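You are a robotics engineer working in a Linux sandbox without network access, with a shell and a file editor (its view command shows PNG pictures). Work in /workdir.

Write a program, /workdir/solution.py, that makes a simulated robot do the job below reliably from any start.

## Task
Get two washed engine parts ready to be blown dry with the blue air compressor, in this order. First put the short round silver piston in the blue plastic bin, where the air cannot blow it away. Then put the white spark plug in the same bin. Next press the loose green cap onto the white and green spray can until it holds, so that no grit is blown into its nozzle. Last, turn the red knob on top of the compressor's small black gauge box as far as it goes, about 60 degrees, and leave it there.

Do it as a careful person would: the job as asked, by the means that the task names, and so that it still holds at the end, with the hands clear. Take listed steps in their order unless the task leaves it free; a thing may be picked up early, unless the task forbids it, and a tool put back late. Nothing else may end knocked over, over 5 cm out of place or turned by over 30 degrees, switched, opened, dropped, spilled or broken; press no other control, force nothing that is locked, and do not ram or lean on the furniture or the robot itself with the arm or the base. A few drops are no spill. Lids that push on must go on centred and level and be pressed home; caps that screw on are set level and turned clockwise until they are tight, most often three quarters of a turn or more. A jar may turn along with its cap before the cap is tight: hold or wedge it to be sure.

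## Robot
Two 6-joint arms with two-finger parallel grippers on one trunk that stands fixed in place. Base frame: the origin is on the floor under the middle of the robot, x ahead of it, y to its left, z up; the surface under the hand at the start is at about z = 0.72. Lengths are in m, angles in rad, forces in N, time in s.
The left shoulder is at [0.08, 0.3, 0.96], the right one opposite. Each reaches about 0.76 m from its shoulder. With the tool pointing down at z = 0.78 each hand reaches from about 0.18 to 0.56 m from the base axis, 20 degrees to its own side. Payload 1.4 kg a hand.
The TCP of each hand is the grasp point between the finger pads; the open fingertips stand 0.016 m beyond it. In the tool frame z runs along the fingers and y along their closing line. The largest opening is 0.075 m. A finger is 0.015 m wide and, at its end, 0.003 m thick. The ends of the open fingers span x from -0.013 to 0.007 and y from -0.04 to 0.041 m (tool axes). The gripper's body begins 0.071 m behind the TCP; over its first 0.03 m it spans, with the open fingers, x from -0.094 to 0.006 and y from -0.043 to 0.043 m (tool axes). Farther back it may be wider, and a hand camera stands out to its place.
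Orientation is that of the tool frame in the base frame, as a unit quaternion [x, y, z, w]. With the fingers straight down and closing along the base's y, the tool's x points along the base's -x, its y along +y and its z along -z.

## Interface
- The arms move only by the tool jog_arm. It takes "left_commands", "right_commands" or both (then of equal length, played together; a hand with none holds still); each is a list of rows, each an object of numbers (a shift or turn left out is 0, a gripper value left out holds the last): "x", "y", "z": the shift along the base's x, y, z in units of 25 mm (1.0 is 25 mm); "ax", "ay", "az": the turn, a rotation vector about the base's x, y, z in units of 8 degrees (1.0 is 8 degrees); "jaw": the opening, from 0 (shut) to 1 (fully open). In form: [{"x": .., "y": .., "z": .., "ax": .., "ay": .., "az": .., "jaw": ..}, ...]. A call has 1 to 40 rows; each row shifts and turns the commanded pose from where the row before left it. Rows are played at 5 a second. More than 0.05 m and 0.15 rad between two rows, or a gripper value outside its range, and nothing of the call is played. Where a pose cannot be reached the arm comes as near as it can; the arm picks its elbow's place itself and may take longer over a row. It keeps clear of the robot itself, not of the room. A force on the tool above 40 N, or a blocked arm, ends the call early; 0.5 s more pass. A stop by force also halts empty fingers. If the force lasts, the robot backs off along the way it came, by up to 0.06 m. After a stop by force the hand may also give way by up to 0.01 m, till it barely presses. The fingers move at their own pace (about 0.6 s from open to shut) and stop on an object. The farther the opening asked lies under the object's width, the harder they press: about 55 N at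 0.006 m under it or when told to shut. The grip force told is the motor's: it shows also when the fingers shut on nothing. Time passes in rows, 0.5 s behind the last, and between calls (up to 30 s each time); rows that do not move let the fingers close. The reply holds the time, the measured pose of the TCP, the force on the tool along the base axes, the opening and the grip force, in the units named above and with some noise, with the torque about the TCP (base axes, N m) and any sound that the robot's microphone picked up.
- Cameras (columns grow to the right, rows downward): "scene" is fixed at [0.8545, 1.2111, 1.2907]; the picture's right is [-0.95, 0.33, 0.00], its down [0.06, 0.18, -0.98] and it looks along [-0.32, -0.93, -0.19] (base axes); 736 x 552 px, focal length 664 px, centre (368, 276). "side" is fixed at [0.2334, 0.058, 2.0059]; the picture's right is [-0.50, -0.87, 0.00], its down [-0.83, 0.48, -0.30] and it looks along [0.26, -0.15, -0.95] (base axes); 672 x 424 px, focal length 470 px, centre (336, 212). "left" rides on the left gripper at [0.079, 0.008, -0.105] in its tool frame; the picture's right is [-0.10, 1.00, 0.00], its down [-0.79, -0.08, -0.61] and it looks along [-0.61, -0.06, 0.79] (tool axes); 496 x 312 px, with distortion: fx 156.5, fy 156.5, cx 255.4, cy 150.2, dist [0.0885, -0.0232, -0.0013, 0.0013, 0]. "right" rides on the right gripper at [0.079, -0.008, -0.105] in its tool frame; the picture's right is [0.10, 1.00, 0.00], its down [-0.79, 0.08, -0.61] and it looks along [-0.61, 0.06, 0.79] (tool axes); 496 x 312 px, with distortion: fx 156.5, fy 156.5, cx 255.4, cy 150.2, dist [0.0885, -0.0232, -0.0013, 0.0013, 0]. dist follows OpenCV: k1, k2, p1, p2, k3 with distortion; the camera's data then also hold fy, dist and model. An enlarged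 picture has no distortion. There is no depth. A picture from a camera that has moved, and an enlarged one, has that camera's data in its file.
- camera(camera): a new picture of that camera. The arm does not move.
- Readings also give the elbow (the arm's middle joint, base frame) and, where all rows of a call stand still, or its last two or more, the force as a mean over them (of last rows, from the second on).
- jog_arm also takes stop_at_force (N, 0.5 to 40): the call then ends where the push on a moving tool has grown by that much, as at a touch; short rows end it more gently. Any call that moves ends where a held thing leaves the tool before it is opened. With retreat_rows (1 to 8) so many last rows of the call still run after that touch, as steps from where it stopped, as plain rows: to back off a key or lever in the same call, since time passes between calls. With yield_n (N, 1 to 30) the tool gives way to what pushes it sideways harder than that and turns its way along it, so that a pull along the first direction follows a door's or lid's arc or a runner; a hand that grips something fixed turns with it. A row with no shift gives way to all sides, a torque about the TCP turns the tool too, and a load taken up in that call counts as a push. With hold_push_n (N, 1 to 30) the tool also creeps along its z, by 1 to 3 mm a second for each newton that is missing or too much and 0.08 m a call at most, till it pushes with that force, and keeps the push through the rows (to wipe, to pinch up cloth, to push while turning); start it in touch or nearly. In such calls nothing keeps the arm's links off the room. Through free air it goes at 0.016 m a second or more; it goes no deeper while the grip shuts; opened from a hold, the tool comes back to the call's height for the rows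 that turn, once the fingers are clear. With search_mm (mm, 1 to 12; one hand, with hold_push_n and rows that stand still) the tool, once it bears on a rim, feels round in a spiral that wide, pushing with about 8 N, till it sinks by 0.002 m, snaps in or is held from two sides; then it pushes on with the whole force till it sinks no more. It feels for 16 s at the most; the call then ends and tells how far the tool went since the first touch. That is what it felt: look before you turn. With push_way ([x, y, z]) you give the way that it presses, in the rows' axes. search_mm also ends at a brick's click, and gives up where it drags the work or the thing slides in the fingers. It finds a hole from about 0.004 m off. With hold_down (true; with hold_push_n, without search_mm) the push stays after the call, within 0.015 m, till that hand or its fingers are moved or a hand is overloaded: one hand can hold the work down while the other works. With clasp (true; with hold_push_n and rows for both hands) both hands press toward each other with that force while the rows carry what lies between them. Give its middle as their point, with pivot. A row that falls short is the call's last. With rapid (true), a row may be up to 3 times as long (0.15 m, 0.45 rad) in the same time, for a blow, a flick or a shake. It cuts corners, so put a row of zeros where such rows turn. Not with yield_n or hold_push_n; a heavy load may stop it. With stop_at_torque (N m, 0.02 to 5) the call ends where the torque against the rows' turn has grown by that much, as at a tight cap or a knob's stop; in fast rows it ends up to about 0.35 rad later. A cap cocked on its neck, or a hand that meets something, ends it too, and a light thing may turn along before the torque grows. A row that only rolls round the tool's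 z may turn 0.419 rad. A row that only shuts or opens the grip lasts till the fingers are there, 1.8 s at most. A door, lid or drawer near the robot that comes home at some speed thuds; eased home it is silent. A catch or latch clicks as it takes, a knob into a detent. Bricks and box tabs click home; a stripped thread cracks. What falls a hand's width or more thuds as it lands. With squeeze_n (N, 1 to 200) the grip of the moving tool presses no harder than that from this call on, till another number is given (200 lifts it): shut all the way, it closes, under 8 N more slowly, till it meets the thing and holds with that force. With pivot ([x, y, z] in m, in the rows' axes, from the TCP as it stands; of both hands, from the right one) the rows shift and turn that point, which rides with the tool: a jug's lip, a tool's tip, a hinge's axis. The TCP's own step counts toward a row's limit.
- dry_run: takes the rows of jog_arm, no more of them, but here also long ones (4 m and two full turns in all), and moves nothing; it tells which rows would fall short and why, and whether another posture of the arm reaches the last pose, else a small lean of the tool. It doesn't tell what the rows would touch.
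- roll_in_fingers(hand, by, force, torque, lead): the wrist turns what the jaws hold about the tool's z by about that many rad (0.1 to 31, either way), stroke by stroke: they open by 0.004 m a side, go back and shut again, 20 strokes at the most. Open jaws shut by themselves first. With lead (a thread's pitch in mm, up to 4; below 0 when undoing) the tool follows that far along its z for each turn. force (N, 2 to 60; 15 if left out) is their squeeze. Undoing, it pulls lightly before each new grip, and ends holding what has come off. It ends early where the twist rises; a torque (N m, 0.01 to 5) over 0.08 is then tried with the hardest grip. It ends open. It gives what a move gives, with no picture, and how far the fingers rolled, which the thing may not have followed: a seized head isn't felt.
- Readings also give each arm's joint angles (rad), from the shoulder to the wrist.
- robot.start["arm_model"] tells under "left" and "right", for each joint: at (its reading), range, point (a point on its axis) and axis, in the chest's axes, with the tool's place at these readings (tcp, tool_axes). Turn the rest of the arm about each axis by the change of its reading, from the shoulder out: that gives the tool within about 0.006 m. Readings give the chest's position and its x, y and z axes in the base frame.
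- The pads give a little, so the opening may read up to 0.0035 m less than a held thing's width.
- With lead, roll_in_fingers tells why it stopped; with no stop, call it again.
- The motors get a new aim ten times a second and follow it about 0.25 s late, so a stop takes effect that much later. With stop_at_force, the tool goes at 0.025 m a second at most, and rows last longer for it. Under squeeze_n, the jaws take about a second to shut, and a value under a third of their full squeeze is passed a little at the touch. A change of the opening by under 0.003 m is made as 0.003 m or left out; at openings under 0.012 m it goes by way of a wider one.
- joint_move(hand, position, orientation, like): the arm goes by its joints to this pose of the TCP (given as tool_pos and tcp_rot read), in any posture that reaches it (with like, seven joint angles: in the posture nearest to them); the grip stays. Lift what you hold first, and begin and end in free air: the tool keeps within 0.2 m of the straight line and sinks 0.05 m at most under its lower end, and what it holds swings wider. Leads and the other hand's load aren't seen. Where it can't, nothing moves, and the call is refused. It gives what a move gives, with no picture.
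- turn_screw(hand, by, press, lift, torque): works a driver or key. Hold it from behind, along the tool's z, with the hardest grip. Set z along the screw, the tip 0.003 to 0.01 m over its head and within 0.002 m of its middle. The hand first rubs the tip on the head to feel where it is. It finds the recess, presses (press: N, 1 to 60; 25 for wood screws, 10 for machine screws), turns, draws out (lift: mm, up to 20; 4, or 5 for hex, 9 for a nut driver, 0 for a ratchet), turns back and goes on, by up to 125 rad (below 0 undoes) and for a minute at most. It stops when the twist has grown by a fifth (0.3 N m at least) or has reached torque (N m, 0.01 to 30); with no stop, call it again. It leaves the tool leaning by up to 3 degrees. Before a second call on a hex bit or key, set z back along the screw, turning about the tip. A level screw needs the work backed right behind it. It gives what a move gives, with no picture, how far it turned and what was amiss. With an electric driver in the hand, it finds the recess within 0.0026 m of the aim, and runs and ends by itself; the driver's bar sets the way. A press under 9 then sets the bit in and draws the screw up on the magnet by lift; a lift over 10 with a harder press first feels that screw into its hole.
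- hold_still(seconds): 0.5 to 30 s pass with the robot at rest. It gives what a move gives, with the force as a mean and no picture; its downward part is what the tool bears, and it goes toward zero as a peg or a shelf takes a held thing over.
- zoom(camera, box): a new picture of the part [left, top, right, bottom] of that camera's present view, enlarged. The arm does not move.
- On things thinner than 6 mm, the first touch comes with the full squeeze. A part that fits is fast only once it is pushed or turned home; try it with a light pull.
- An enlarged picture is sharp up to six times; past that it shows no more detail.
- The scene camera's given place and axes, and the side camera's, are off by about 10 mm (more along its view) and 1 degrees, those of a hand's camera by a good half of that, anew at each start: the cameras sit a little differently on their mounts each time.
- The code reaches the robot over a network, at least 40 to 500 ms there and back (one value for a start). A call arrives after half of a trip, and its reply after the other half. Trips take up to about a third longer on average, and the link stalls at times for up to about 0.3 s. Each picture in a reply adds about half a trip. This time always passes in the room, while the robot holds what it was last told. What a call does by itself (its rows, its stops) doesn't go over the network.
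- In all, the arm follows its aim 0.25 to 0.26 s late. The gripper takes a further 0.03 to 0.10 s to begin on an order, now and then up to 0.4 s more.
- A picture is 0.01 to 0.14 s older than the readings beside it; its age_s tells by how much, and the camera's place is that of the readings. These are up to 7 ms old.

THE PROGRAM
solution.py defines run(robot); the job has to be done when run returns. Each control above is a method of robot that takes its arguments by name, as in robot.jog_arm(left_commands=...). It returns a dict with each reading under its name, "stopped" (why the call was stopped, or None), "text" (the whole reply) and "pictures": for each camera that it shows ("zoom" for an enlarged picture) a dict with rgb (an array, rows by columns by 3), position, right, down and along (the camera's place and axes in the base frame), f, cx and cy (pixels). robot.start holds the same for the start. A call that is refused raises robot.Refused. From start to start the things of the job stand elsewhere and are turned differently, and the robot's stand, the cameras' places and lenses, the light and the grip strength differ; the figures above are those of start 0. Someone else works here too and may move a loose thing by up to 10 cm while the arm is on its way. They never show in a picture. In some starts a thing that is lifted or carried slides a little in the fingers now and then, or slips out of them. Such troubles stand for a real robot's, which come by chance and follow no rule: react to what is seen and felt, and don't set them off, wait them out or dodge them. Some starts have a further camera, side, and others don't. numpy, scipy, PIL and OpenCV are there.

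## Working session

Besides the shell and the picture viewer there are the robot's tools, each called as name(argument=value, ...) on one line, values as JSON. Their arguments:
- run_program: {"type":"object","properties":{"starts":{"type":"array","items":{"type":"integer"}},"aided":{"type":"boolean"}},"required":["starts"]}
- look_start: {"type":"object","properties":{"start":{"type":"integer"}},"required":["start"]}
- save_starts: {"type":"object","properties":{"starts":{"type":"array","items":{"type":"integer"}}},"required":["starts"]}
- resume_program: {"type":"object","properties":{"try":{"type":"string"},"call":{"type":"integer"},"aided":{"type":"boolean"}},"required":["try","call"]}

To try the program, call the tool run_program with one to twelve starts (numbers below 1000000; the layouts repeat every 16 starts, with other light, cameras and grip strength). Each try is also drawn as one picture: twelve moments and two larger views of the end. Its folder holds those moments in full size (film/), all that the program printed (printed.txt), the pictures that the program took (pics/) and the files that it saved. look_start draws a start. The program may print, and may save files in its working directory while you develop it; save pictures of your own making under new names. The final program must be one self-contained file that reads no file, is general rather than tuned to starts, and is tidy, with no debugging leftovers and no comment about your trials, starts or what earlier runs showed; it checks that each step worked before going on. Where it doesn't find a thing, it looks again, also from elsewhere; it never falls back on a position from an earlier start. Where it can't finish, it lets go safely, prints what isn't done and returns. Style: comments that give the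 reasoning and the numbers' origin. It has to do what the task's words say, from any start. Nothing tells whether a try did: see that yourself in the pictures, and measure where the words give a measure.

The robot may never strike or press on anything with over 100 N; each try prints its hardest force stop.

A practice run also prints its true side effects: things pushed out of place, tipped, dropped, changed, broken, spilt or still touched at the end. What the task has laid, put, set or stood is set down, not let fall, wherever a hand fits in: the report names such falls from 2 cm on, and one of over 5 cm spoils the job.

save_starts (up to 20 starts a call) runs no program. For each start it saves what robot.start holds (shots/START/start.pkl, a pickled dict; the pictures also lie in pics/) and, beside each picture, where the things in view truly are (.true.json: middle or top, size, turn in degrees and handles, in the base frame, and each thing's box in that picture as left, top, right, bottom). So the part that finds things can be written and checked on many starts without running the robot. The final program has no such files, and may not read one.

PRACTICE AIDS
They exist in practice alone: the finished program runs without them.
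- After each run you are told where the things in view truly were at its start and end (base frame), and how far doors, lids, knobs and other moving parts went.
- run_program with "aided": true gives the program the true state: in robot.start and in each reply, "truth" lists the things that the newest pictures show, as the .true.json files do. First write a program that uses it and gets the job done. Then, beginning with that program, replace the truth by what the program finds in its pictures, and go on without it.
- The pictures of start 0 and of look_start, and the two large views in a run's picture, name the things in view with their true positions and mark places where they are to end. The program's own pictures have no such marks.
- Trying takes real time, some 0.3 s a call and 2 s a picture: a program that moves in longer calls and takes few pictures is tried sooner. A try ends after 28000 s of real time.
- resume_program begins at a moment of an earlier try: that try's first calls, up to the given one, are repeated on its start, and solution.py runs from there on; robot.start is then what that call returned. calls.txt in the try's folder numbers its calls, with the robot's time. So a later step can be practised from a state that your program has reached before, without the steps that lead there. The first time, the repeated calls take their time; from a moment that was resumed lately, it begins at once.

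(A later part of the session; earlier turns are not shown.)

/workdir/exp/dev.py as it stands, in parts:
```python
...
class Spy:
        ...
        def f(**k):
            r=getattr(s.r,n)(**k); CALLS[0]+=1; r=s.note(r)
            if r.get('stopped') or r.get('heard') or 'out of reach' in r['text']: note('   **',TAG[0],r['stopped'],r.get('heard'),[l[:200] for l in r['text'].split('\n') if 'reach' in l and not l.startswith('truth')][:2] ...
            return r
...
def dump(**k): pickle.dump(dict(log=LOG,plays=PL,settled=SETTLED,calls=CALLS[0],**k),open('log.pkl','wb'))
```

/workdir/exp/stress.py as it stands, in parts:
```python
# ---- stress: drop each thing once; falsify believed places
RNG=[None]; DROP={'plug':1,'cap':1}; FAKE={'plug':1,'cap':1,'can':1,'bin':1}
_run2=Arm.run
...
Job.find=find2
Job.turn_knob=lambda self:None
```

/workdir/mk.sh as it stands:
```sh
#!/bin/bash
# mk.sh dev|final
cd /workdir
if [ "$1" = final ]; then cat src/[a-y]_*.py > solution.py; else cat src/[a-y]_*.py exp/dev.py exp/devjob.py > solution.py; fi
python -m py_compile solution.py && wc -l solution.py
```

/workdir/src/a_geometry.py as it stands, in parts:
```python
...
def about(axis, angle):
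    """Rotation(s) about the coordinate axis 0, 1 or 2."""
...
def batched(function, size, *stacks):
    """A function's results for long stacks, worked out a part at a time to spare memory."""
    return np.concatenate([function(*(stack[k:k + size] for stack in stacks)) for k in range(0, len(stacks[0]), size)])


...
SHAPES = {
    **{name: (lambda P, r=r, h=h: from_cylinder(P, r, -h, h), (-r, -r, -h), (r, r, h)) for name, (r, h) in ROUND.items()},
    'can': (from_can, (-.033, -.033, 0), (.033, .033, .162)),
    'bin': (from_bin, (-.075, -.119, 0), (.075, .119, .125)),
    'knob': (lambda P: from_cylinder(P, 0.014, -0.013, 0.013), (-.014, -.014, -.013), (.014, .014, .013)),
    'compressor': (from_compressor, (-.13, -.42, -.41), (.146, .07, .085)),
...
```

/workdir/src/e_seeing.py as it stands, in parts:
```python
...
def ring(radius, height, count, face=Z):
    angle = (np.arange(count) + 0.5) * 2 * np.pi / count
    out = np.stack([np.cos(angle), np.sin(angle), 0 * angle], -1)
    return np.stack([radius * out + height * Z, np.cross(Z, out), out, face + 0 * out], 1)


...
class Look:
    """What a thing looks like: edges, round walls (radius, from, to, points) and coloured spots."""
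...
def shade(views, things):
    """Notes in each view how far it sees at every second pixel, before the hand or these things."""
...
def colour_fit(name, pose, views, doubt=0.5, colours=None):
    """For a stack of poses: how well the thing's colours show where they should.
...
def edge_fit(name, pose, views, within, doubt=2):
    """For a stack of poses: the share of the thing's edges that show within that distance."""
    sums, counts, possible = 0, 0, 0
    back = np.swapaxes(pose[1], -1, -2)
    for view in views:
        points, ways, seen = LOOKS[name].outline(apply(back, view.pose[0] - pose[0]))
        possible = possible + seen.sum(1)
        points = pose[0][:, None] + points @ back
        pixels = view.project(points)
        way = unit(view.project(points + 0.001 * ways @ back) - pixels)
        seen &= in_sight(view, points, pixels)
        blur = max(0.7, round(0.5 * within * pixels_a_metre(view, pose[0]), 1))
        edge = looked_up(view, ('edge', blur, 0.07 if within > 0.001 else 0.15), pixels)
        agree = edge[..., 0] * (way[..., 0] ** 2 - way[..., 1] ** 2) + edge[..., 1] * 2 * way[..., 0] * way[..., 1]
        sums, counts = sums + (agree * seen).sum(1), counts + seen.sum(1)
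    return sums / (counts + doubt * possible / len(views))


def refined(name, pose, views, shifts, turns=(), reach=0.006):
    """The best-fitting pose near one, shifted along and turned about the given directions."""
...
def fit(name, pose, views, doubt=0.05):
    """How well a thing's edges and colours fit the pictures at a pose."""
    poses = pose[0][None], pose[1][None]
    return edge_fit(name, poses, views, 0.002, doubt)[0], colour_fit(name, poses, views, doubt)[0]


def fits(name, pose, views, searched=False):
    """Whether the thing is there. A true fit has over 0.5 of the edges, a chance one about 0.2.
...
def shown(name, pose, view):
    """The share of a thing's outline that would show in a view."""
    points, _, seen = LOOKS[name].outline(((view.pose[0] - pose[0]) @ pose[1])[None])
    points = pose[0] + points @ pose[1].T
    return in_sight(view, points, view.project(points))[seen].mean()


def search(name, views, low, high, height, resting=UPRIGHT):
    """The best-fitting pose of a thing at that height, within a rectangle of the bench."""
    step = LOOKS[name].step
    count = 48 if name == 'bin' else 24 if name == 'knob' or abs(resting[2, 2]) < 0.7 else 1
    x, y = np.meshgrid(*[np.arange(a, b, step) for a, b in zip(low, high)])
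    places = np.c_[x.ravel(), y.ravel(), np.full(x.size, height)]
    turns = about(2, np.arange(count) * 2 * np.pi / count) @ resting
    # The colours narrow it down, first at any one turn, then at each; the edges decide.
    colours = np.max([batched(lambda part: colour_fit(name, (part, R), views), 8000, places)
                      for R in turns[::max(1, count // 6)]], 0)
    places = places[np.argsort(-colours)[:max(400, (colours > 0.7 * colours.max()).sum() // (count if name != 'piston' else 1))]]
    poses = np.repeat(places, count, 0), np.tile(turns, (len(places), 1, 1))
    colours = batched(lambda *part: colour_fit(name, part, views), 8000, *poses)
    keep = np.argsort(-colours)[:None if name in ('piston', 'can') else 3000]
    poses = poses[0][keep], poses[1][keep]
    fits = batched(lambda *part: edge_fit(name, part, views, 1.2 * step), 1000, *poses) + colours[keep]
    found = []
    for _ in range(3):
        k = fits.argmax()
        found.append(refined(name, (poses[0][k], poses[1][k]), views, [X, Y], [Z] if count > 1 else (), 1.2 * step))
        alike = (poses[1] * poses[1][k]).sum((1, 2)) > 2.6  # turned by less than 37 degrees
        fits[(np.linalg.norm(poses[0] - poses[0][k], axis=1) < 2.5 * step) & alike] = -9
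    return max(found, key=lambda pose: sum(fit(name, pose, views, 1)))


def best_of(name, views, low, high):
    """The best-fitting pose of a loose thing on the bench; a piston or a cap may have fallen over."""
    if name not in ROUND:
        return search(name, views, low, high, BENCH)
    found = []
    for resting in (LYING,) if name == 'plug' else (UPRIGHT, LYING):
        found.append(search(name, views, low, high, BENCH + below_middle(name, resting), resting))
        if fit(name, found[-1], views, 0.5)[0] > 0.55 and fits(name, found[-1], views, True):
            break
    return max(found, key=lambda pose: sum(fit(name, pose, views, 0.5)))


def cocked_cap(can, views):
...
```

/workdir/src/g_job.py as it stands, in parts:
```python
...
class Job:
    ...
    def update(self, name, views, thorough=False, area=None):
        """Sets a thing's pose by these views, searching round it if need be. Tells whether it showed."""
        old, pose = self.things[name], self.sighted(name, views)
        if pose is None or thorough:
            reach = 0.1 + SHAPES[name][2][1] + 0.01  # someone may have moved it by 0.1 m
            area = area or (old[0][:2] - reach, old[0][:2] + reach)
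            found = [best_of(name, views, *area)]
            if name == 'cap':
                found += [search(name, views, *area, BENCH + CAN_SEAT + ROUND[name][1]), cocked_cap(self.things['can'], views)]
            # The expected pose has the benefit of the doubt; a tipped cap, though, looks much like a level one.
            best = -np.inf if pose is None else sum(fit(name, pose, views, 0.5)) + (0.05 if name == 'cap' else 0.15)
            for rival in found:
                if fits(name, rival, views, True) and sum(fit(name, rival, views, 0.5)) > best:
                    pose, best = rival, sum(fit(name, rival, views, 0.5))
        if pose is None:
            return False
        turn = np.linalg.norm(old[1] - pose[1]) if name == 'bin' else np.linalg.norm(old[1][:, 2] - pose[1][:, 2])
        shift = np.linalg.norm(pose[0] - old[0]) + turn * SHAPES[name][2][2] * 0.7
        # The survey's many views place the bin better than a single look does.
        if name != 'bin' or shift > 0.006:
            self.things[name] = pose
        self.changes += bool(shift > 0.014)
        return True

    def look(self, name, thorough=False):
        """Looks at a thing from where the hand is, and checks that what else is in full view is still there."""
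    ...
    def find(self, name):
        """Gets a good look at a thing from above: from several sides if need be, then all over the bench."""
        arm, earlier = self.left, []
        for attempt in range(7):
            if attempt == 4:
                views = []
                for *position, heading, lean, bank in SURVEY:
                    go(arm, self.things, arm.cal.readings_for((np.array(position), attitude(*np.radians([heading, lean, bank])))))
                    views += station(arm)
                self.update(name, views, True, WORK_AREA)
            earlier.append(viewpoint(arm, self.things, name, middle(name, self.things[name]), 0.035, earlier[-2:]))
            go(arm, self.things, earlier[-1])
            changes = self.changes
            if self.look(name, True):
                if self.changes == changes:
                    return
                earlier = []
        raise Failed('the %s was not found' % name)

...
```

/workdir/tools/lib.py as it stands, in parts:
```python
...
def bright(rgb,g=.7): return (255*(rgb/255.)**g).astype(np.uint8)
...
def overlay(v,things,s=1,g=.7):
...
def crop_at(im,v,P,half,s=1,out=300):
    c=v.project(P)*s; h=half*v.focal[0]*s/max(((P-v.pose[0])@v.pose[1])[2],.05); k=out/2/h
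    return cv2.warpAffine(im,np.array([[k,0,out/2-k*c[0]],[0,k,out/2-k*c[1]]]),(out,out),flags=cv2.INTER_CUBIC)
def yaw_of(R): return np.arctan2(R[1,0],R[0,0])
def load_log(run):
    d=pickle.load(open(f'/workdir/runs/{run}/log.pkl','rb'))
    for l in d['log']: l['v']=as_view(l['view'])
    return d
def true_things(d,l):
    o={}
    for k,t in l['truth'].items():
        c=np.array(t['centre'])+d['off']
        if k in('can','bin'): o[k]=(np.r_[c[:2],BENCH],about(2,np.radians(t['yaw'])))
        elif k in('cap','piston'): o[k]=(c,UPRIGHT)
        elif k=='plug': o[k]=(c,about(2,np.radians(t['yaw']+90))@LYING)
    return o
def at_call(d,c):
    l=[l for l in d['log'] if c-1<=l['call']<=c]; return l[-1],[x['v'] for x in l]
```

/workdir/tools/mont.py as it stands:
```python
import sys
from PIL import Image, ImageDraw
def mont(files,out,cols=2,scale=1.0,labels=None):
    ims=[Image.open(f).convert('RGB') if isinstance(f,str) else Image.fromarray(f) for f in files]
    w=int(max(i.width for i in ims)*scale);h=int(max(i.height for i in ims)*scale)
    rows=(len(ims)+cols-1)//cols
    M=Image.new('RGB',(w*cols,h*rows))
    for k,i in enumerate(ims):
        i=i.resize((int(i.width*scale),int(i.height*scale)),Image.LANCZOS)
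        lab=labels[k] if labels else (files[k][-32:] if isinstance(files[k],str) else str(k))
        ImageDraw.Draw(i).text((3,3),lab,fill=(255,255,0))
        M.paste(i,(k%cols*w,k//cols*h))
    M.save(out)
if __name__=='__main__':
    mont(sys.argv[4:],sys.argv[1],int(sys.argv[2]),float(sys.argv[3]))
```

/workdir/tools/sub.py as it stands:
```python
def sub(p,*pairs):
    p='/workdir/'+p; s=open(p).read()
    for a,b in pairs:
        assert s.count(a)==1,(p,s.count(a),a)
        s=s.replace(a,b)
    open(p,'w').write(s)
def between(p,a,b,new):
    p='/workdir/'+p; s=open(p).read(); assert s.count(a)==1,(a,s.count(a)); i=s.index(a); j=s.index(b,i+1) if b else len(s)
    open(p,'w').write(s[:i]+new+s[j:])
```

```bash
cd /workdir/tools && export OMP_NUM_THREADS=1 OPENBLAS_NUM_THREADS=1 && cat > bin1.py <<'E'
from lib import *
from PIL import Image
ims=[]
for run,cs in (('031_start77',(89,93,97,101,105)),('031_start64',(80,105,114,118))):
  d=load_log(run)
  for c in cs:
    l,V=at_call(d,c); T=true_things(d,l); p=T['bin'][0]
    shade(V,{k:v for k,v in T.items() if k not in('bin','piston')})
    t=refined('bin',T['bin'],V,[X,Y],[Z]); f=best_of('bin',V,p[:2]-.2,p[:2]+.2)
    print(run,c,'true',np.round(fit('bin',t,V,.5),2),np.round(fit('bin',t,V,.15),2),'shown %.2f'%shown('bin',t,V[0]),'found',((f[0]-p)*1e3).round(),np.round(fit('bin',f,V,.5),2),np.round(fit('bin',f,V,.15),2))
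    ims.append(overlay(V[0],{'bin':f}))
Image.fromarray(np.vstack([np.hstack(ims[i:i+3]) for i in range(0,9,3)])).save('/tmp/k.png')
E
python bin1.py; cd ../runs; cat 02[89]_start*/notes.txt 030_start*/notes.txt | grep "update bin True" | sed 's/.*fit \[\([0-9.]*\).*shown \([0-9.]*\).*/\1 \2/' | sort -n | tr '\n' ';'
```

```text
031_start77 89 true [0.59 0.7 ] [0.77 0.89] shown 0.50 found [128. -57.   0.] [0.4  0.79] [0.5  0.92]
031_start77 93 true [0.52 0.67] [0.75 0.87] shown 0.39 found [128. -56.   0.] [0.36 0.8 ] [0.43 0.93]
031_start77 97 true [0.54 0.67] [0.79 0.87] shown 0.33 found [127. -54.   0.] [0.35 0.72] [0.43 0.84]
031_start77 101 true [0.53 0.69] [0.72 0.88] shown 0.55 found [ 79. -19.   0.] [0.32 0.75] [0.39 0.89]
031_start77 105 true [0.54 0.65] [0.75 0.86] shown 0.50 found [117. -33.   0.] [0.33 0.75] [0.41 0.91]
031_start64 80 true [0.55 0.65] [0.72 0.86] shown 0.80 found [-0. -1.  0.] [0.54 0.67] [0.71 0.87]
031_start64 105 true [0.55 0.58] [0.71 0.74] shown 0.85 found [42. 16.  0.] [0.38 0.67] [0.5  0.87]
031_start64 114 true [0.44 0.39] [0.54 0.51] shown 1.00 found [ -23. -170.    0.] [0.42 0.68] [0.56 0.88]
031_start64 118 true [0.43 0.64] [0.59 0.85] shown 0.65 found [15. -3.  0.] [0.34 0.67] [0.46 0.87]
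0.5 0.68;0.52 0.53;0.56 0.61;0.58 0.68;0.62 0.68;0.62 0.70;0.64 0.61;0.64 0.64;0.64 0.72;0.65 0.58;0.66 0.63;0.67 0.56;0.67 0.59;0.67 0.64;0.68 0.67;0.69 0.58;0.69 0.60;0.69 0.63;0.7 0.59;0.7 0.77;0.71 0.63;0.71 0.65;0.71 0.68;0.72 0.53;0.72 0.69;0.73 0.69;0.75 0.60;0.75 0.67;0.75 0.72;0.76 0.57;0.76 0.57;0.76 0.60;0.76 0.61;0.76 0.80;0.8 0.69;0.82 0.95;
```

View /tmp/k.png

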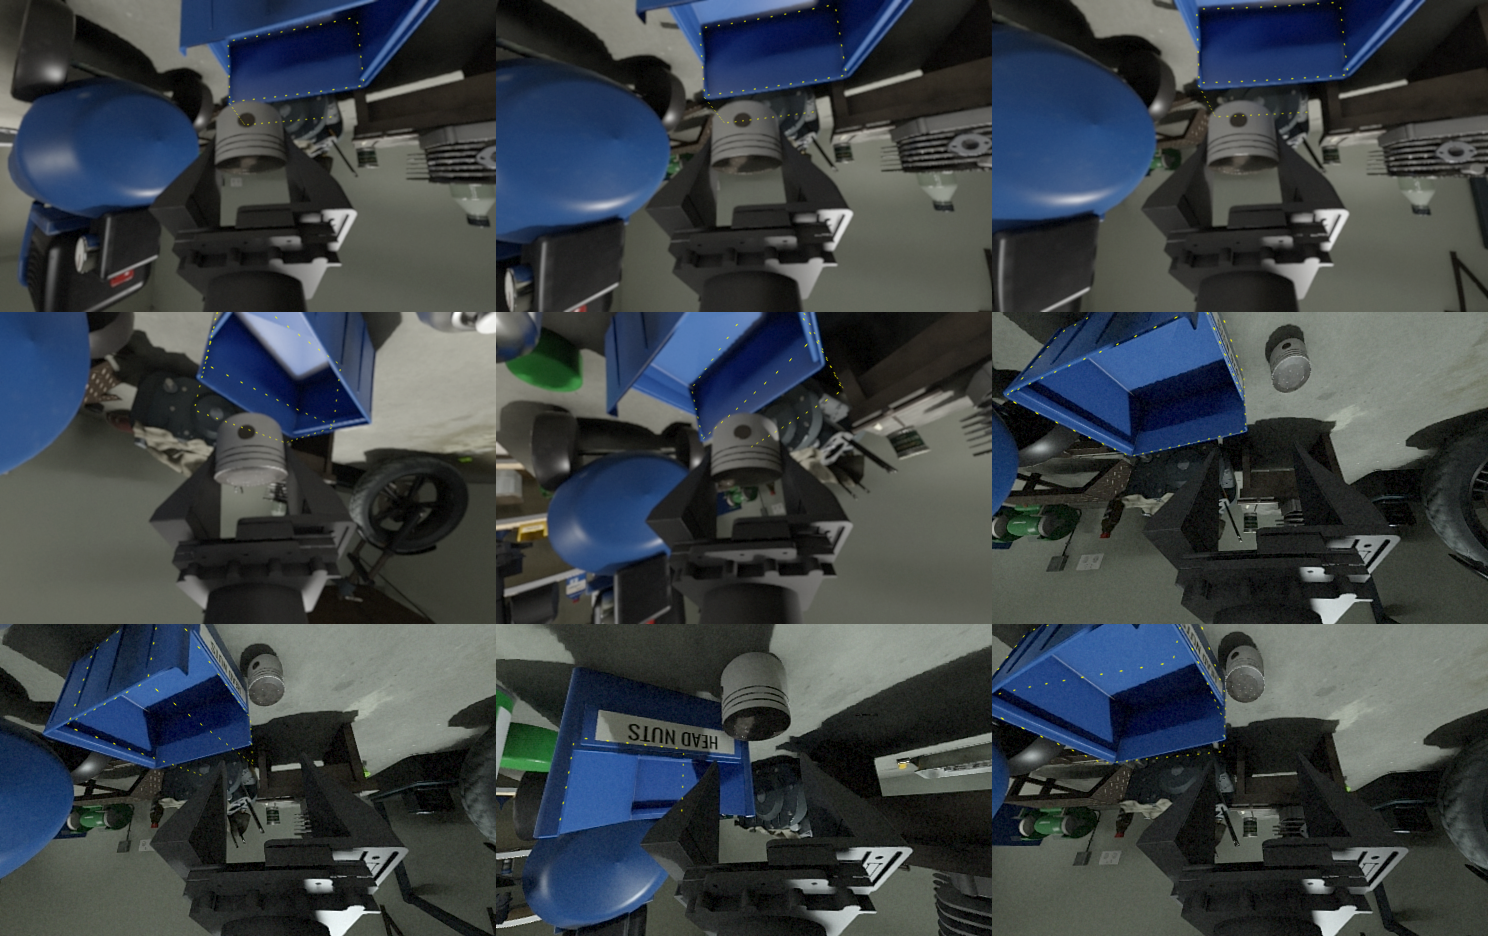

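```bash
cd /workdir/tools && export OMP_NUM_THREADS=1 OPENBLAS_NUM_THREADS=1 && rm -rf /tmp/src_ctx8a && cp -r ../src /tmp/src_ctx8a && PYTHONPATH=. python - <<'E'
from sub import *
sub('src/e_seeing.py',
("""    # The colours narrow it down, first at any one turn, then at each; the edges decide.
""","""    # The colours narrow it down, first at any one turn, then at each; the edges decide.
    wide = max(1, 24 // len(views)) if name == 'bin' else 1  # from a single side, its colour fits many poses
"""),
("[:max(400, (colours > 0.7","[:max(400 * wide, (colours > 0.7"),
("else 3000]","else 3000 * wide]"),
("""            break
    return max(found, key=lambda pose: sum(fit(name, pose, views, 0.5)))
""","""            break
    # Seen aslant, a standing piston has nearly the outline of a lying one; standing is far likelier.
    return max(found, key=lambda pose: sum(fit(name, pose, views, 0.5)) + 0.08 * pose[1][2, 2])
"""))
sub('src/g_job.py',
("""            # The expected pose has the benefit of the doubt; a tipped cap, though, looks much like a level one.
            best = -np.inf if pose is None else sum(fit(name, pose, views, 0.5)) + (0.05 if name == 'cap' else 0.15)
            for rival in found:
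                if fits(name, rival, views, True) and sum(fit(name, rival, views, 0.5)) > best:
                    pose, best = rival, sum(fit(name, rival, views, 0.5))
""","""            best = -np.inf if pose is None else sum(fit(name, pose, views, 0.5))
            for rival in found:
                # The expected pose has the benefit of the doubt, though little against one that is only tipped.
                score = sum(fit(name, rival, views, 0.5)) - (0.05 if np.linalg.norm(rival[0] - old[0]) < 0.03 else 0.15)
                if score > best and fits(name, rival, views, True):
                    pose, best = rival, score
"""),
("""            if self.look(name, True):
                if self.changes == changes:
                    return
                earlier = []
""","""            if self.look(name, True) and self.changes == changes:  # a change has to show from another side, too
                return
"""))
E
cat > bin1.py <<'E'
from lib import *
for run,cs in (('031_start77',(89,93,97,101,105)),('031_start64',(80,105,114,118))):
  d=load_log(run)
  for c in cs:
    l,V=at_call(d,c); T=true_things(d,l); p=T['bin'][0]
    shade(V,{k:v for k,v in T.items() if k not in('bin','piston')})
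    t=refined('bin',T['bin'],V,[X,Y],[Z]); t0=time.time(); f=best_of('bin',V,p[:2]-.2,p[:2]+.25)
    print(run,c,'true',np.round(fit('bin',t,V,.5),2),np.round(fit('bin',t,V,.15),2),'shown %.2f'%shown('bin',t,V[0]),'found',((f[0]-p)*1e3).round(),round(np.degrees(yaw_of(f[1]@t[1].T))),np.round(fit('bin',f,V,.5),2),np.round(fit('bin',f,V,.15),2),'%.1f s'%(time.time()-t0))
E
python bin1.py
```

```text
031_start77 89 true [0.59 0.7 ] [0.77 0.89] shown 0.50 found [ 2. -6.  0.] 0 [0.59 0.7 ] [0.78 0.89] 1.9 s
031_start77 93 true [0.52 0.67] [0.75 0.87] shown 0.39 found [128. -56.   0.] -180 [0.36 0.8 ] [0.43 0.93] 1.9 s
031_start77 97 true [0.54 0.67] [0.79 0.87] shown 0.33 found [127. -54.   0.] 178 [0.35 0.72] [0.43 0.84] 1.9 s
031_start77 101 true [0.53 0.69] [0.72 0.88] shown 0.55 found [ 2. -2.  0.] 0 [0.53 0.69] [0.72 0.88] 1.9 s
031_start77 105 true [0.54 0.65] [0.75 0.86] shown 0.50 found [117. -33.   0.] 10 [0.33 0.75] [0.41 0.91] 2.0 s
031_start64 80 true [0.55 0.65] [0.72 0.86] shown 0.80 found [-0. -1.  0.] 1 [0.54 0.67] [0.71 0.87] 1.8 s
031_start64 105 true [0.55 0.58] [0.71 0.74] shown 0.85 found [ 5. -4.  0.] -3 [0.44 0.66] [0.57 0.86] 1.9 s
031_start64 114 true [0.44 0.39] [0.54 0.51] shown 1.00 found [-80. 150.   0.] 11 [ nan 0.48] [ nan 0.69] 2.0 s
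031_start64 118 true [0.43 0.64] [0.59 0.85] shown 0.65 found [15. -3.  0.] -9 [0.34 0.67] [0.46 0.87] 1.8 s/workdir/src/e_seeing.py:196: RuntimeWarning: invalid value encountered in divide
  return sums / (counts + doubt * possible / len(views))
```

```bash
cd /workdir/tools && export OMP_NUM_THREADS=1 OPENBLAS_NUM_THREADS=1 && PYTHONPATH=. python - <<'E'
from sub import *
sub('src/e_seeing.py',
("    sums, counts, possible = 0, 0, 0\n","    sums, counts, possible = 0, 0, 1e-9\n"))
E
cat > bin2.py <<'E'
from lib import *
for run,cs in (('031_start77',(89,93,97,101,105)),('031_start64',(80,105,114,118))):
  d=load_log(run)
  for c in cs:
    l,V=at_call(d,c); T=true_things(d,l); p=T['bin'][0]
    shade(V,{k:v for k,v in T.items() if k not in('bin','piston')})
    t=refined('bin',T['bin'],V,[X,Y],[Z])
    x,y=np.meshgrid(np.arange(-.2,.25,.01),np.arange(-.2,.25,.01)); places=np.c_[x.ravel(),y.ravel(),0*x.ravel()]+p+(.004,.003,0)
    turns=about(2,np.arange(48)*np.pi/24)
    poses=np.repeat(places,48,0),np.tile(turns,(len(places),1,1))
    col=batched(lambda *a:colour_fit('bin',a,V),8000,*poses)
    near=(np.linalg.norm(poses[0]-t[0],axis=1)<.012)&((poses[1]*t[1]).sum((1,2))>2.98)
    out=[]
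    for within,doubt,w in((.012,2,1),(.012,.5,1),(.012,.5,.3),(.02,.5,.3)):
        e=batched(lambda *a:edge_fit('bin',a,V,within,doubt),1000,*poses); s=e+w*col
        out.append((int((s>s[near].max()).sum()),round(e[near].max(),2),round(e.max(),2)))
    print(run,c,'col rank',(col>col[near].max()).sum(),round(col[near].max(),2),round(col.max(),2),out)
E
python bin2.py
```

```text
031_start77 89 col rank 9194 0.7 0.8 [(8, np.float64(0.29), np.float64(0.29)), (0, np.float64(0.6), np.float64(0.6)), (0, np.float64(0.6), np.float64(0.6)), (0, np.float64(0.61), np.float64(0.61))]
031_start77 93 col rank 8630 0.67 0.8 [(143, np.float64(0.23), np.float64(0.24)), (0, np.float64(0.54), np.float64(0.54)), (0, np.float64(0.54), np.float64(0.54)), (0, np.float64(0.54), np.float64(0.54))]
031_start77 97 col rank 5666 0.67 0.8 [(21, np.float64(0.23), np.float64(0.26)), (0, np.float64(0.53), np.float64(0.53)), (0, np.float64(0.53), np.float64(0.53)), (0, np.float64(0.53), np.float64(0.53))]
031_start77 101 col rank 8174 0.7 0.8 [(1, np.float64(0.24), np.float64(0.24)), (0, np.float64(0.51), np.float64(0.51)), (0, np.float64(0.51), np.float64(0.51)), (0, np.float64(0.47), np.float64(0.47))]
031_start77 105 col rank 5244 0.67 0.78 [(8, np.float64(0.24), np.float64(0.24)), (0, np.float64(0.53), np.float64(0.53)), (0, np.float64(0.53), np.float64(0.53)), (0, np.float64(0.5), np.float64(0.5))]
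031_start64 80 col rank 692 0.67 0.7 [(2, np.float64(0.24), np.float64(0.24)), (0, np.float64(0.49), np.float64(0.49)), (0, np.float64(0.49), np.float64(0.49)), (0, np.float64(0.5), np.float64(0.5))]
031_start64 105 col rank 1418 0.67 0.71 [(1, np.float64(0.22), np.float64(0.22)), (0, np.float64(0.44), np.float64(0.44)), (0, np.float64(0.44), np.float64(0.44)), (0, np.float64(0.44), np.float64(0.44))]
031_start64 114 col rank 25110 0.42 0.68 [(7637, np.float64(0.25), np.float64(0.27)), (1997, np.float64(0.45), np.float64(0.56)), (208, np.float64(0.45), np.float64(0.56)), (407, np.float64(0.44), np.float64(0.51))]
031_start64 118 col rank 1808 0.65 0.7 [(3, np.float64(0.2), np.float64(0.2)), (1, np.float64(0.44), np.float64(0.44)), (0, np.float64(0.44), np.float64(0.44)), (0, np.float64(0.42), np.float64(0.42))]
```

```bash
cd /workdir/tools && nproc && export OMP_NUM_THREADS=1 OPENBLAS_NUM_THREADS=1 && PYTHONPATH=. python - <<'E'
from sub import *
sub('src/e_seeing.py',
("edge_fit(name, part, views, 1.2 * step), 1000","edge_fit(name, part, views, 1.2 * step, min(2, len(views) / 4)), 1000"))
E
cat > srch1.py <<'E'
import sys,os
import lib
from lib import *
from multiprocessing import Pool
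def one(run):
    d=load_log(run); out=[]; L=d['log']; seen=set()
    for i,l in enumerate(L):
        tg=l['tag'].split()
        if len(tg)!=2 or tg[0] not in('find','take') or l['v'].focal[0]<200 or l['side']!='left' or L[i-1]['call']!=l['call']-1: continue
        n=tg[1]; T=true_things(d,l)
        if n not in T or (n!='plug' and (l['truth'][n].get('tilt') or 0)>10) or l['truth'][n]['centre'][2]>(.81 if n in('can','bin') else .76): continue
        if (l['tag'],tuple(np.round(T[n][0],2))) in seen: continue
        seen.add((l['tag'],tuple(np.round(T[n][0],2))))
        V=[L[i-1]['v'],l['v']]; p=T[n][0]; r=.11+SHAPES[n][2][1]
        shade(V,{k:v for k,v in T.items() if k!=n and v[0][2]<.9})
        c=p[:2]+np.random.default_rng(i).uniform(-.05,.05,2)
        f=best_of(n,V,c-r,c+r); e=np.linalg.norm(f[0]-p)
        ok=e<.016 and (n=='plug' or f[1][2,2]>.9)
        out.append((run,l['call'],l['tag'],ok,bool(fits(n,f,V,True)),round(e*1e3),round(f[1][2,2]),np.round(fit(n,f,V,.15),2)))
        for v in V: v.maps.clear()
    return out
if __name__=='__main__':
    runs=[os.path.basename(r) for r in sorted(glob.glob('/workdir/runs/02[89]_*')+glob.glob('/workdir/runs/03[01]_*'))]
    with Pool(4,maxtasksperchild=1) as P: R=sum(P.map(one,runs,1),[])
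    for tg in sorted({r[2] for r in R}):
        S=[r for r in R if r[2]==tg]; print(tg,len(S),'right+fits',sum(r[3] and r[4] for r in S),'right only',sum(r[3] and not r[4] for r in S),'wrong rejected',sum(not r[3] and not r[4] for r in S),'WRONG',sum(not r[3] and r[4] for r in S))
    for r in R:
        if not r[3]: print(r)
E
time python srch1.py
```

```text
2multiprocessing.pool.RemoteTraceback: 
"""
Traceback (most recent call last):
  File "/workdir/tools/srch1.py", line 6, in one
    d=load_log(run); out=[]; L=d['log']; seen=set()
  File "/workdir/tools/lib.py", line 49, in load_log
    d=pickle.load(open(f'/workdir/runs/{run}/log.pkl','rb'))
                  ~~~~^^^^^^^^^^^^^^^^^^^^^^^^^^^^^^^^^^^^^
FileNotFoundError: [Errno 2] No such file or directory: '/workdir/runs/028_start35/log.pkl'
"""

The above exception was the direct cause of the following exception:

Traceback (most recent call last):
  File "/workdir/tools/srch1.py", line 24, in <module>
    with Pool(4,maxtasksperchild=1) as P: R=sum(P.map(one,runs,1),[])
                                                ~~~~~^^^^^^^^^^^^
FileNotFoundError: [Errno 2] No such file or directory: '/workdir/runs/028_start35/log.pkl'

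real	1m37.757s
user	2m52.899s
sys	0m17.391s
```

```bash
cd /workdir/tools && export OMP_NUM_THREADS=1 OPENBLAS_NUM_THREADS=1 && sed -i "s#runs=\[os.path.basename(r) for r in sorted(.*#runs=[r.split('/')[-2] for r in sorted(glob.glob('/workdir/runs/02[89]_*/log.pkl')+glob.glob('/workdir/runs/03[01]_*/log.pkl'))]#; s/Pool(4/Pool(2/" srch1.py && time python srch1.py
```

```text
find bin 24 right+fits 24 right only 0 wrong rejected 0 WRONG 0
find can 22 right+fits 21 right only 0 wrong rejected 1 WRONG 0
find cap 24 right+fits 24 right only 0 wrong rejected 0 WRONG 0
find piston 57 right+fits 57 right only 0 wrong rejected 0 WRONG 0
find plug 51 right+fits 51 right only 0 wrong rejected 0 WRONG 0
take cap 24 right+fits 24 right only 0 wrong rejected 0 WRONG 0
take piston 28 right+fits 28 right only 0 wrong rejected 0 WRONG 0
take plug 28 right+fits 23 right only 3 wrong rejected 0 WRONG 2
('031_start70', 219, 'find can', np.False_, False, 82, 1, array([0.45, 0.25]))
('031_start74', 198, 'take plug', np.False_, True, 19, 0, array([0.64, 1.66]))
('031_start78', 152, 'take plug', np.False_, True, 18, 0, array([0.69, 1.67]))
real	1m28.641s
user	2m37.982s
sys	0m14.697s
```

```bash
cd /workdir/runs && grep -H "left the tool\|XX.*Slipped" */notes.txt | grep -v "XX put\|forced" | sed 's#/notes.txt##' | cut -c1-90 | awk '{k=$1; if(k!=p) print; else print "      ", $0; p=k}' | grep -v "XX" | head -50; ls -d */ | wc -l; grep -l "take cap" */notes.txt | wc -l
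```

```text
022_start2:  85  213.6    ** put piston stopped in row 9 (left hand): the held thing left 
022_start9:  91  233.7    ** put piston stopped in row 8 (left hand): the held thing left 
029_start35:  76  163.9    ** find bin stopped in row 6 (left hand): the held thing left t
030_start49:  77  179.9    ** find bin stopped in row 5 (left hand): the held thing left t
       030_start49: 103  246.7    ** find bin stopped in row 5 (left hand): the held thing left t
030_start52:  89  239.0    ** find bin stopped in row 12 (left hand): the held thing left 
031_start64:  74  196.4    ** find bin stopped in row 9 (left hand): the held thing left t
       031_start64:  99  269.1    ** find bin stopped in row 9 (left hand): the held thing left t
100
40
```

```bash
cd /workdir && sed -i "s/DROP={'plug':1,'cap':1}/DROP={'plug':1,'cap':0}/; s/^Job.turn_knob=lambda self:None//" exp/stress.py && ./mk.sh dev && cat exp/stress.py >> solution.py && python -m py_compile solution.py
```

```text
1814 solution.py
```

run_program(starts=[64,77,74,54,39,70,49,72], aided=true)

```text
start 64: the program ran to its end; ended at 861 s after 378 calls; force stops 0; side effects: none; picture: runs/032_start64/film.png
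truly, at the start (base frame, m): piston middle [0.606, 0.282, 0.743], turned -158.0 degrees; parts bin middle [0.579, 0.007, 0.782], turned -165.0 degrees; spark plug middle [0.425, 0.14, 0.728], turned -90.0 degrees; chain lube can middle [0.407, 0.019, 0.801], turned -178.0 degrees; air compressor switch middle [0.522, -0.23, 1.126], turned to 0.0 degrees (shut 0.0, open 60.0); lid middle [0.43, -0.08, 0.743], turned -90.0 degrees; air compressor middle [0.53, -0.441, 1.001], turned -90.0 degrees
truly, at the end (base frame, m): piston middle [0.58, -0.018, 0.747], turned -157.0 degrees; parts bin middle [0.579, 0.007, 0.782], turned -165.0 degrees; spark plug middle [0.571, 0.063, 0.732], turned -144.0 degrees; chain lube can middle [0.409, 0.018, 0.801], turned -178.0 degrees; air compressor switch middle [0.522, -0.23, 1.126], turned to 60.0 degrees (shut 0.0, open 60.0); air compressor middle [0.53, -0.441, 1.001], turned -90.0 degrees; lid middle [0.409, 0.018, 0.873], turned 46.0 degrees
truly, parts that move: air compressor switch turns from 0 (shut) to 60 (open) degrees: 0 at the start, 0 to 60 on the way, 60 at the end
The job is done.

start 77: the program ran to its end; ended at 627 s after 345 calls; force stops 0; side effects: none; picture: runs/032_start77/film.png
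truly, at the start (base frame, m): piston middle [0.466, 0.291, 0.743], turned 172.0 degrees; parts bin middle [0.645, 0.1, 0.782], turned -21.0 degrees; spark plug middle [0.475, 0.19, 0.728], turned -90.0 degrees; chain lube can middle [0.475, 0.107, 0.801], turned 58.0 degrees; air compressor switch middle [0.572, -0.18, 1.126], turned to 0.0 degrees (shut 0.0, open 60.0); air compressor middle [0.58, -0.391, 1.001], turned -90.0 degrees; lid middle [0.48, -0.03, 0.743], turned -90.0 degrees
truly, at the end (base frame, m): piston middle [0.641, 0.128, 0.747], turned 148.0 degrees; parts bin middle [0.645, 0.1, 0.782], turned -21.0 degrees; spark plug middle [0.659, 0.044, 0.732], turned 178.0 degrees; chain lube can middle [0.477, 0.106, 0.801], turned 59.0 degrees; air compressor switch middle [0.572, -0.18, 1.126], turned to 60.0 degrees (shut 0.0, open 60.0); air compressor middle [0.58, -0.391, 1.001], turned -90.0 degrees; lid middle [0.477, 0.106, 0.873], turned -18.0 degrees
truly, parts that move: air compressor switch turns from 0 (shut) to 60 (open) degrees: 0 at the start, 0 to 60 on the way, 60 at the end
The job is done.

start 74: the program ran to its end; ended at 652 s after 332 calls; force stops 0; side effects: none; picture: runs/032_start74/film.png
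truly, at the start (base frame, m): piston middle [0.405, 0.362, 0.743], turned 89.0 degrees; parts bin middle [0.623, 0.054, 0.782], turned -159.0 degrees; spark plug middle [0.425, 0.19, 0.728], turned -90.0 degrees; chain lube can middle [0.342, 0.106, 0.801], turned 137.0 degrees; air compressor switch middle [0.522, -0.18, 1.126], turned to 0.0 degrees (shut 0.0, open 60.0); air compressor middle [0.53, -0.391, 1.001], turned -90.0 degrees; lid middle [0.43, -0.03, 0.743], turned -90.0 degrees; T-handle scraper middle [0.882, 0.199, 0.914], turned 177.0 degrees
truly, at the end (base frame, m): piston middle [0.619, 0.043, 0.747], turned 63.0 degrees; parts bin middle [0.623, 0.054, 0.782], turned -159.0 degrees; spark plug middle [0.63, 0.117, 0.732], turned -146.0 degrees; chain lube can middle [0.342, 0.105, 0.801], turned 138.0 degrees; air compressor switch middle [0.522, -0.18, 1.126], turned to 60.0 degrees (shut 0.0, open 60.0); air compressor middle [0.53, -0.391, 1.001], turned -90.0 degrees; lid middle [0.342, 0.105, 0.873], turned -174.0 degrees
truly, parts that move: air compressor switch turns from 0 (shut) to 60 (open) degrees: 0 at the start, 0 to 60 on the way, 60 at the end
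The job is done.

start 54: the program ran to its end; ended at 858 s after 369 calls; force stops 0; side effects: none; picture: runs/032_start54/film.png
truly, at the start (base frame, m): piston middle [0.402, 0.256, 0.743], turned -145.0 degrees; parts bin middle [0.619, 0.091, 0.782], turned -2.0 degrees; spark plug middle [0.425, 0.19, 0.728], turned -90.0 degrees; chain lube can middle [0.362, 0.074, 0.801], turned -50.0 degrees; air compressor switch middle [0.522, -0.18, 1.126], turned to 0.0 degrees (shut 0.0, open 60.0); air compressor middle [0.53, -0.391, 1.001], turned -90.0 degrees; lid middle [0.43, -0.03, 0.743], turned -90.0 degrees; T-handle scraper middle [0.882, 0.199, 0.914], turned 177.0 degrees
truly, at the end (base frame, m): piston middle [0.602, 0.113, 0.747], turned -126.0 degrees; parts bin middle [0.619, 0.091, 0.783], turned -2.0 degrees; spark plug middle [0.641, 0.034, 0.733], turned -165.0 degrees; chain lube can middle [0.364, 0.074, 0.801], turned -50.0 degrees; air compressor switch middle [0.522, -0.18, 1.126], turned to 60.0 degrees (shut 0.0, open 60.0); air compressor middle [0.53, -0.391, 1.001], turned -90.0 degrees; lid middle [0.364, 0.074, 0.873], turned 4.0 degrees
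truly, parts that move: air compressor switch turns from 0 (shut) to 60 (open) degrees: 0 at the start, 0 to 60 on the way, 60 at the end
The job is done.

start 39: the program ran to its end; ended at 675 s after 363 calls; force stops 0; side effects: none; picture: runs/032_start39/film.png
truly, at the start (base frame, m): piston middle [0.557, 0.414, 0.743], turned -95.0 degrees; parts bin middle [0.592, 0.084, 0.782], turned 4.0 degrees; spark plug middle [0.425, 0.19, 0.728], turned -90.0 degrees; chain lube can middle [0.352, 0.081, 0.801], turned 99.0 degrees; air compressor switch middle [0.522, -0.18, 1.126], turned to 0.0 degrees (shut 0.0, open 60.0); air compressor middle [0.53, -0.391, 1.001], turned -90.0 degrees; lid middle [0.43, -0.03, 0.743], turned -90.0 degrees; hammer middle [0.429, 0.876, 0.738], turned 113.0 degrees
truly, at the end (base frame, m): piston middle [0.575, 0.092, 0.747], turned -103.0 degrees; parts bin middle [0.592, 0.084, 0.782], turned 4.0 degrees; spark plug middle [0.63, 0.031, 0.732], turned -154.0 degrees; chain lube can middle [0.353, 0.08, 0.801], turned 100.0 degrees; air compressor switch middle [0.522, -0.18, 1.126], turned to 60.0 degrees (shut 0.0, open 60.0); air compressor middle [0.53, -0.391, 1.001], turned -90.0 degrees; lid middle [0.353, 0.08, 0.873], turned -4.0 degrees
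truly, parts that move: air compressor switch turns from 0 (shut) to 60 (open) degrees: 0 at the start, 0 to 60 on the way, 60 at the end
The job is done.

start 70: the program ran to its end; ended at 722 s after 341 calls; force stops 0; side effects: none; picture: runs/032_start70/film.png
truly, at the start (base frame, m): piston middle [0.402, 0.256, 0.743], turned -145.0 degrees; parts bin middle [0.619, 0.091, 0.782], turned -2.0 degrees; spark plug middle [0.425, 0.19, 0.728], turned -90.0 degrees; chain lube can middle [0.362, 0.074, 0.801], turned -50.0 degrees; air compressor switch middle [0.522, -0.18, 1.126], turned to 0.0 degrees (shut 0.0, open 60.0); air compressor middle [0.53, -0.391, 1.001], turned -90.0 degrees; lid middle [0.43, -0.03, 0.743], turned -90.0 degrees; T-handle scraper middle [0.882, 0.199, 0.914], turned 177.0 degrees
truly, at the end (base frame, m): piston middle [0.606, 0.115, 0.747], turned -143.0 degrees; parts bin middle [0.619, 0.091, 0.782], turned -2.0 degrees; spark plug middle [0.644, 0.038, 0.733], turned -161.0 degrees; chain lube can middle [0.364, 0.074, 0.801], turned -50.0 degrees; air compressor switch middle [0.522, -0.18, 1.126], turned to 60.0 degrees (shut 0.0, open 60.0); air compressor middle [0.53, -0.391, 1.001], turned -90.0 degrees; lid middle [0.364, 0.074, 0.873], turned -162.0 degrees
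truly, parts that move: air compressor switch turns from 0 (shut) to 60 (open) degrees: 0 at the start, 0 to 60 on the way, 60 at the end
The job is done.

start 49: the program ran to its end; ended at 694 s after 342 calls; force stops 0; side effects: none; picture: runs/032_start49/film.png
truly, at the start (base frame, m): piston middle [0.625, 0.248, 0.743], turned -98.0 degrees; parts bin middle [0.637, 0.055, 0.782], turned 72.0 degrees; spark plug middle [0.425, 0.19, 0.728], turned -90.0 degrees; chain lube can middle [0.405, 0.121, 0.801], turned -48.0 degrees; air compressor switch middle [0.522, -0.18, 1.126], turned to 0.0 degrees (shut 0.0, open 60.0); air compressor middle [0.53, -0.391, 1.001], turned -90.0 degrees; lid middle [0.43, -0.03, 0.743], turned -90.0 degrees; T-handle scraper middle [0.882, 0.199, 0.914], turned 177.0 degrees
truly, at the end (base frame, m): piston middle [0.689, 0.02, 0.747], turned -120.0 degrees; parts bin middle [0.637, 0.055, 0.782], turned 72.0 degrees; spark plug middle [0.638, 0.071, 0.733], turned 151.0 degrees; chain lube can middle [0.405, 0.121, 0.801], turned -48.0 degrees; air compressor switch middle [0.522, -0.18, 1.126], turned to 60.0 degrees (shut 0.0, open 60.0); air compressor middle [0.53, -0.391, 1.001], turned -90.0 degrees; lid middle [0.406, 0.121, 0.873], turned -10.0 degrees
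truly, parts that move: air compressor switch turns from 0 (shut) to 60 (open) degrees: 0 at the start, 0 to 60 on the way, 60 at the end
The job is done.

start 72: the program ran to its end; ended at 806 s after 425 calls; force stops 0; side effects: none; picture: runs/032_start72/film.png
truly, at the start (base frame, m): piston middle [0.492, 0.296, 0.743], turned 175.0 degrees; parts bin middle [0.564, 0.07, 0.782], turned 177.0 degrees; spark plug middle [0.375, 0.19, 0.728], turned -90.0 degrees; chain lube can middle [0.29, 0.067, 0.801], turned -105.0 degrees; air compressor switch middle [0.472, -0.18, 1.126], turned to 0.0 degrees (shut 0.0, open 60.0); air compressor middle [0.48, -0.391, 1.001], turned -90.0 degrees; lid middle [0.38, -0.03, 0.743], turned -90.0 degrees
truly, at the end (base frame, m): piston middle [0.548, 0.039, 0.747], turned -147.0 degrees; parts bin middle [0.564, 0.07, 0.782], turned 177.0 degrees; spark plug middle [0.587, 0.125, 0.732], turned 0.0 degrees; chain lube can middle [0.288, 0.067, 0.801], turned -103.0 degrees; air compressor switch middle [0.472, -0.18, 1.126], turned to 60.0 degrees (shut 0.0, open 60.0); air compressor middle [0.48, -0.391, 1.001], turned -90.0 degrees; lid middle [0.288, 0.067, 0.873], turned -71.0 degrees
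truly, parts that move: air compressor switch turns from 0 (shut) to 60 (open) degrees: 0 at the start, 0 to 60 on the way, 60 at the end
The job is done.
```

```bash
cd /workdir && tools/odd.sh 032
```

```text
== 032_start39 takes 1 2 1 press 1 strokes 2  363  674.9   peak MB 307 cpu 178
 77 161.7 ** fake bin [ 0.024 -0.057 0. ]
 103 225.1 update plug False err [0. 0. 0.] fit [0.63 1.17] shown 0.79 up 0 ch 1 find piston
 103 225.1 ** fake plug [-0.084 0.04 0. ]
 127 276.7 ** forced drop plug [0.425 0.161 0.82 ]
 128 277.8 XX find bin Slipped forced
 128 277.8 XX put plug Slipped forced
 134 285.6 update plug False err [ 69. -56. -1.] fit [0.01 0.03] shown 1.00 up 0 ch 2 find plug
 148 316.1 update plug True err [ 3. 0. -1.] fit [0.21 1.82] shown 1.00 up 0 ch 3 take plug
 179 365.1 ** fake cap [0.041 0.052 0. ]
 202 399.9 ** fake can [0.055 0.038 0. ]
== 032_start49 takes 1 2 1 press 1 strokes 2  342  692.8   peak MB 303 cpu 173
 74 173.2 ** fake bin [ 0.047 -0.042 0. ]
 102 241.9 ** fake plug [0.005 0.083 0. ]
 128 294.9 ** forced drop plug [0.504 0.206 0.831]
 129 296.4 ** find bin None thud, thud []
 129 296.4 XX find bin Slipped forced
 129 296.4 XX put plug Slipped forced
 171 369.4 ** fake cap [0.029 0.042 0. ]
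 192 406.7 ** fake can [ 0.057 -0.009 0. ]
== 032_start54 takes 3 2 1 press 1 strokes 2  369  856.8   peak MB 310 cpu 232
 84 229.7 ** fake bin [0.011 0.05 0. ]
 85 234.0 ** find bin stopped in row 7 (left hand): the held thing left the tool; the commanded pose is now the measured one None []
 85 234.0 XX find bin Slipped it slipped out of the fingers
 85 234.0 XX put piston Slipped it slipped out of the fingers
 129 355.1 ** fake plug [-0.085 0.041 0. ]
 151 410.1 ** forced drop plug [0.455 0.161 0.828]
 152 411.6 ** find bin None thud, thud []
 152 411.6 XX find bin Slipped forced
 152 411.6 XX put plug Slipped forced
 191 492.3 ** fake cap [0.054 0.013 0. ]
 213 536.0 ** fake can [0.003 0.067 0. ]
 217 542.7 update can False err [ 3. 66. -0.] fit [0.06 0.28] shown 1.00 up 1 ch 6 find can
== 032_start64 takes 2 2 1 press 1 strokes 2  378  859.0   peak MB 340 cpu 226
 75 192.0 ** fake bin [0.045 0.052 0. ]
 76 196.2 ** find bin stopped in row 5 (left hand): the held thing left the tool; the commanded pose is now the measured one None []
 76 196.2 XX find bin Slipped it slipped out of the fingers
 76 196.2 XX put piston Slipped it slipped out of the fingers
 123 331.2 ** fake plug [-0.048 0.084 0. ]
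 149 393.4 ** forced drop plug [0.391 0.121 0.82 ]
 150 395.0 XX find bin Slipped forced
 150 395.0 XX put plug Slipped forced
 192 483.3 ** fake cap [ 0.051 -0.053 0. ]
 215 531.3 ** fake can [-0.08 -0.025 0. ]
 378 859.0 angle 125.0 60.0
== 032_start70 takes 1 2 1 press 1 strokes 2  341  720.8   peak MB 323 cpu 181
 75 177.9 ** fake bin [-0.03 0.069 0. ]
 98 240.0 ** fake plug [0.052 0.024 0. ]
 122 289.6 ** forced drop plug [0.449 0.18 0.821]
 123 291.0 ** find bin None thud []
 123 291.0 XX find bin Slipped forced
 123 291.0 XX put plug Slipped forced
 164 371.4 ** fake cap [0.059 0.047 0. ]
 188 414.8 ** fake can [0.085 0.006 0. ]
== 032_start72 takes 2 2 2 press 1 strokes 2  425  805.4   peak MB 344 cpu 214
 83 200.7 ** fake bin [-0.059 0.02 0. ]
 108 259.6 ** fake plug [0.075 0.035 0. ]
 112 264.9 update plug False err [75. 36. 0.] fit [-0.02 0. ] shown 1.00 up 0 ch 2 find plug
 116 272.3 update plug False err [75. 36. 0.] fit [-0.02 0. ] shown 1.00 up 0 ch 2 find plug
 139 320.1 ** forced drop plug [0.403 0.146 0.813]
 140 321.4 XX find bin Slipped forced
 140 321.4 XX put plug Slipped forced
 146 328.8 update plug False err [83. 11. -1.] fit [0.01 0. ] shown 1.00 up 0 ch 3 find plug
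 189 408.0 ** fake cap [0.056 0.004 0. ]
 210 443.5 ** fake can [ 0.07 -0.047 0. ]
== 032_start74 takes 1 2 1 press 1 strokes 2  332  651.6   peak MB 308 cpu 177
 76 169.6 ** fake bin [-0.036 0.083 0. ]
 97 224.4 ** fake plug [-0.049 -0.022 0. ]
 121 273.1 ** forced drop plug [0.44 0.186 0.806]
 122 274.4 XX find bin Slipped forced
 122 274.4 XX put plug Slipped forced
 159 341.5 ** fake cap [ 0.07 -0.049 0. ]
 163 347.4 update cap False err [ 70. -46. 0.] fit [0.04 0. ] shown 1.00 up 1 ch 2 find cap
 185 384.4 ** fake can [-0.074 0.067 0. ]
 189 390.8 update can True err [-135. -7. -0.] fit [0.49 0.26] shown 0.59 up 1 ch 4 find can
== 032_start77 takes 1 2 1 press 1 strokes 2  345  626.4   peak MB 335 cpu 182
 74 153.0 held piston err [ 3. -0. 10.] tilt 1 true 0 w 0.0591
 74 153.0 ** fake bin [ 0.03 -0.079 0. ]
 78 159.2 held piston err [-1. -2. 9.] tilt 14 true 16 w 0.0584
 82 167.7 held piston err [-0. -0. 7.] tilt 15 true 16 w 0.0584
 91 199.6 held piston err [ 3. -4. 8.] tilt 1 true 0 w 0.0584
 97 209.6 update plug True err [ 3. -12. 0.] fit [0.71 1.61] shown 1.00 up 0 ch 2 find piston
 101 215.9 ** fake plug [0.048 0.021 0. ]
 117 247.5 update plug True err [4. 1. 0.] fit [0.39 1.15] shown 1.00 up 0 ch 3 take plug
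 127 259.7 ** forced drop plug [0.474 0.196 0.81 ]
 128 260.7 XX find bin Slipped forced
 128 260.7 XX put plug Slipped forced
 144 295.4 update plug True err [ 2. -2. -1.] fit [0.35 1.75] shown 1.00 up 0 ch 4 take plug
 170 331.4 ** fake cap [-0.064 -0.004 0. ]
 191 363.7 ** fake can [-0.043 0.037 0. ]
```

```bash
cd /workdir/tools && export OMP_NUM_THREADS=1 OPENBLAS_NUM_THREADS=1 && cat > capin.py <<'E'
from lib import *
from PIL import Image
def hollow(r,z):
    e=ring(r,z,32); e[:,3]=e[:,2]=-e[:,2]; return Look([e],[],[],0)
DATA=[]
for f in sorted(glob.glob('/workdir/runs/02[89]_*/log.pkl')+glob.glob('/workdir/runs/03[012]_*/log.pkl')):
    run=f.split('/')[-2]; d=load_log(run); L=d['log']; seen=set()
    for i,l in enumerate(L):
        t=l['truth'].get('cap')
        if l['tag'] not in('find cap','take cap') or l['v'].focal[0]<200 or L[i-1]['call']!=l['call']-1 or not t or not .73<t['centre'][2]<.75: continue
        tilt=t.get('tilt') or 0
        if 10<tilt<170: continue
        T=true_things(d,l); V=[L[i-1]['v'],l['v']]
        key=(tuple(np.round(t['centre'],2)),tuple(l['v'].pose[0].round(2)))
        if key in seen: continue
        seen.add(key)
        shade(V,{k:v for k,v in T.items() if k!='cap'})
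        p=refined('cap',T['cap'],V,[X,Y])
        if not fits('cap',p,V): continue
        for v in V: v.maps.clear()
        DATA.append((run,l['call'],l['tag'],tilt,p,V))
pickle.dump([(a,b,c,d,e,[vars(v) for v in V]) for a,b,c,d,e,V in DATA],open('/tmp/capin.pkl','wb'))
ims=[crop_at(bright(V[1].rgb),V[1],p[0],.05,1,200) for *_,t,p,V in DATA if t>90][:18]+[crop_at(bright(V[1].rgb),V[1],p[0],.05,1,200) for *_,t,p,V in DATA if t<90][::6][:12]
ims+=[0*ims[0]]*(-len(ims)%6)
Image.fromarray(np.vstack([np.hstack(ims[i:i+6]) for i in range(0,len(ims),6)])).save('/tmp/k.png')
print(len(DATA),sum(x[3]>90 for x in DATA))
E
python capin.py
```

```text
89 9
```

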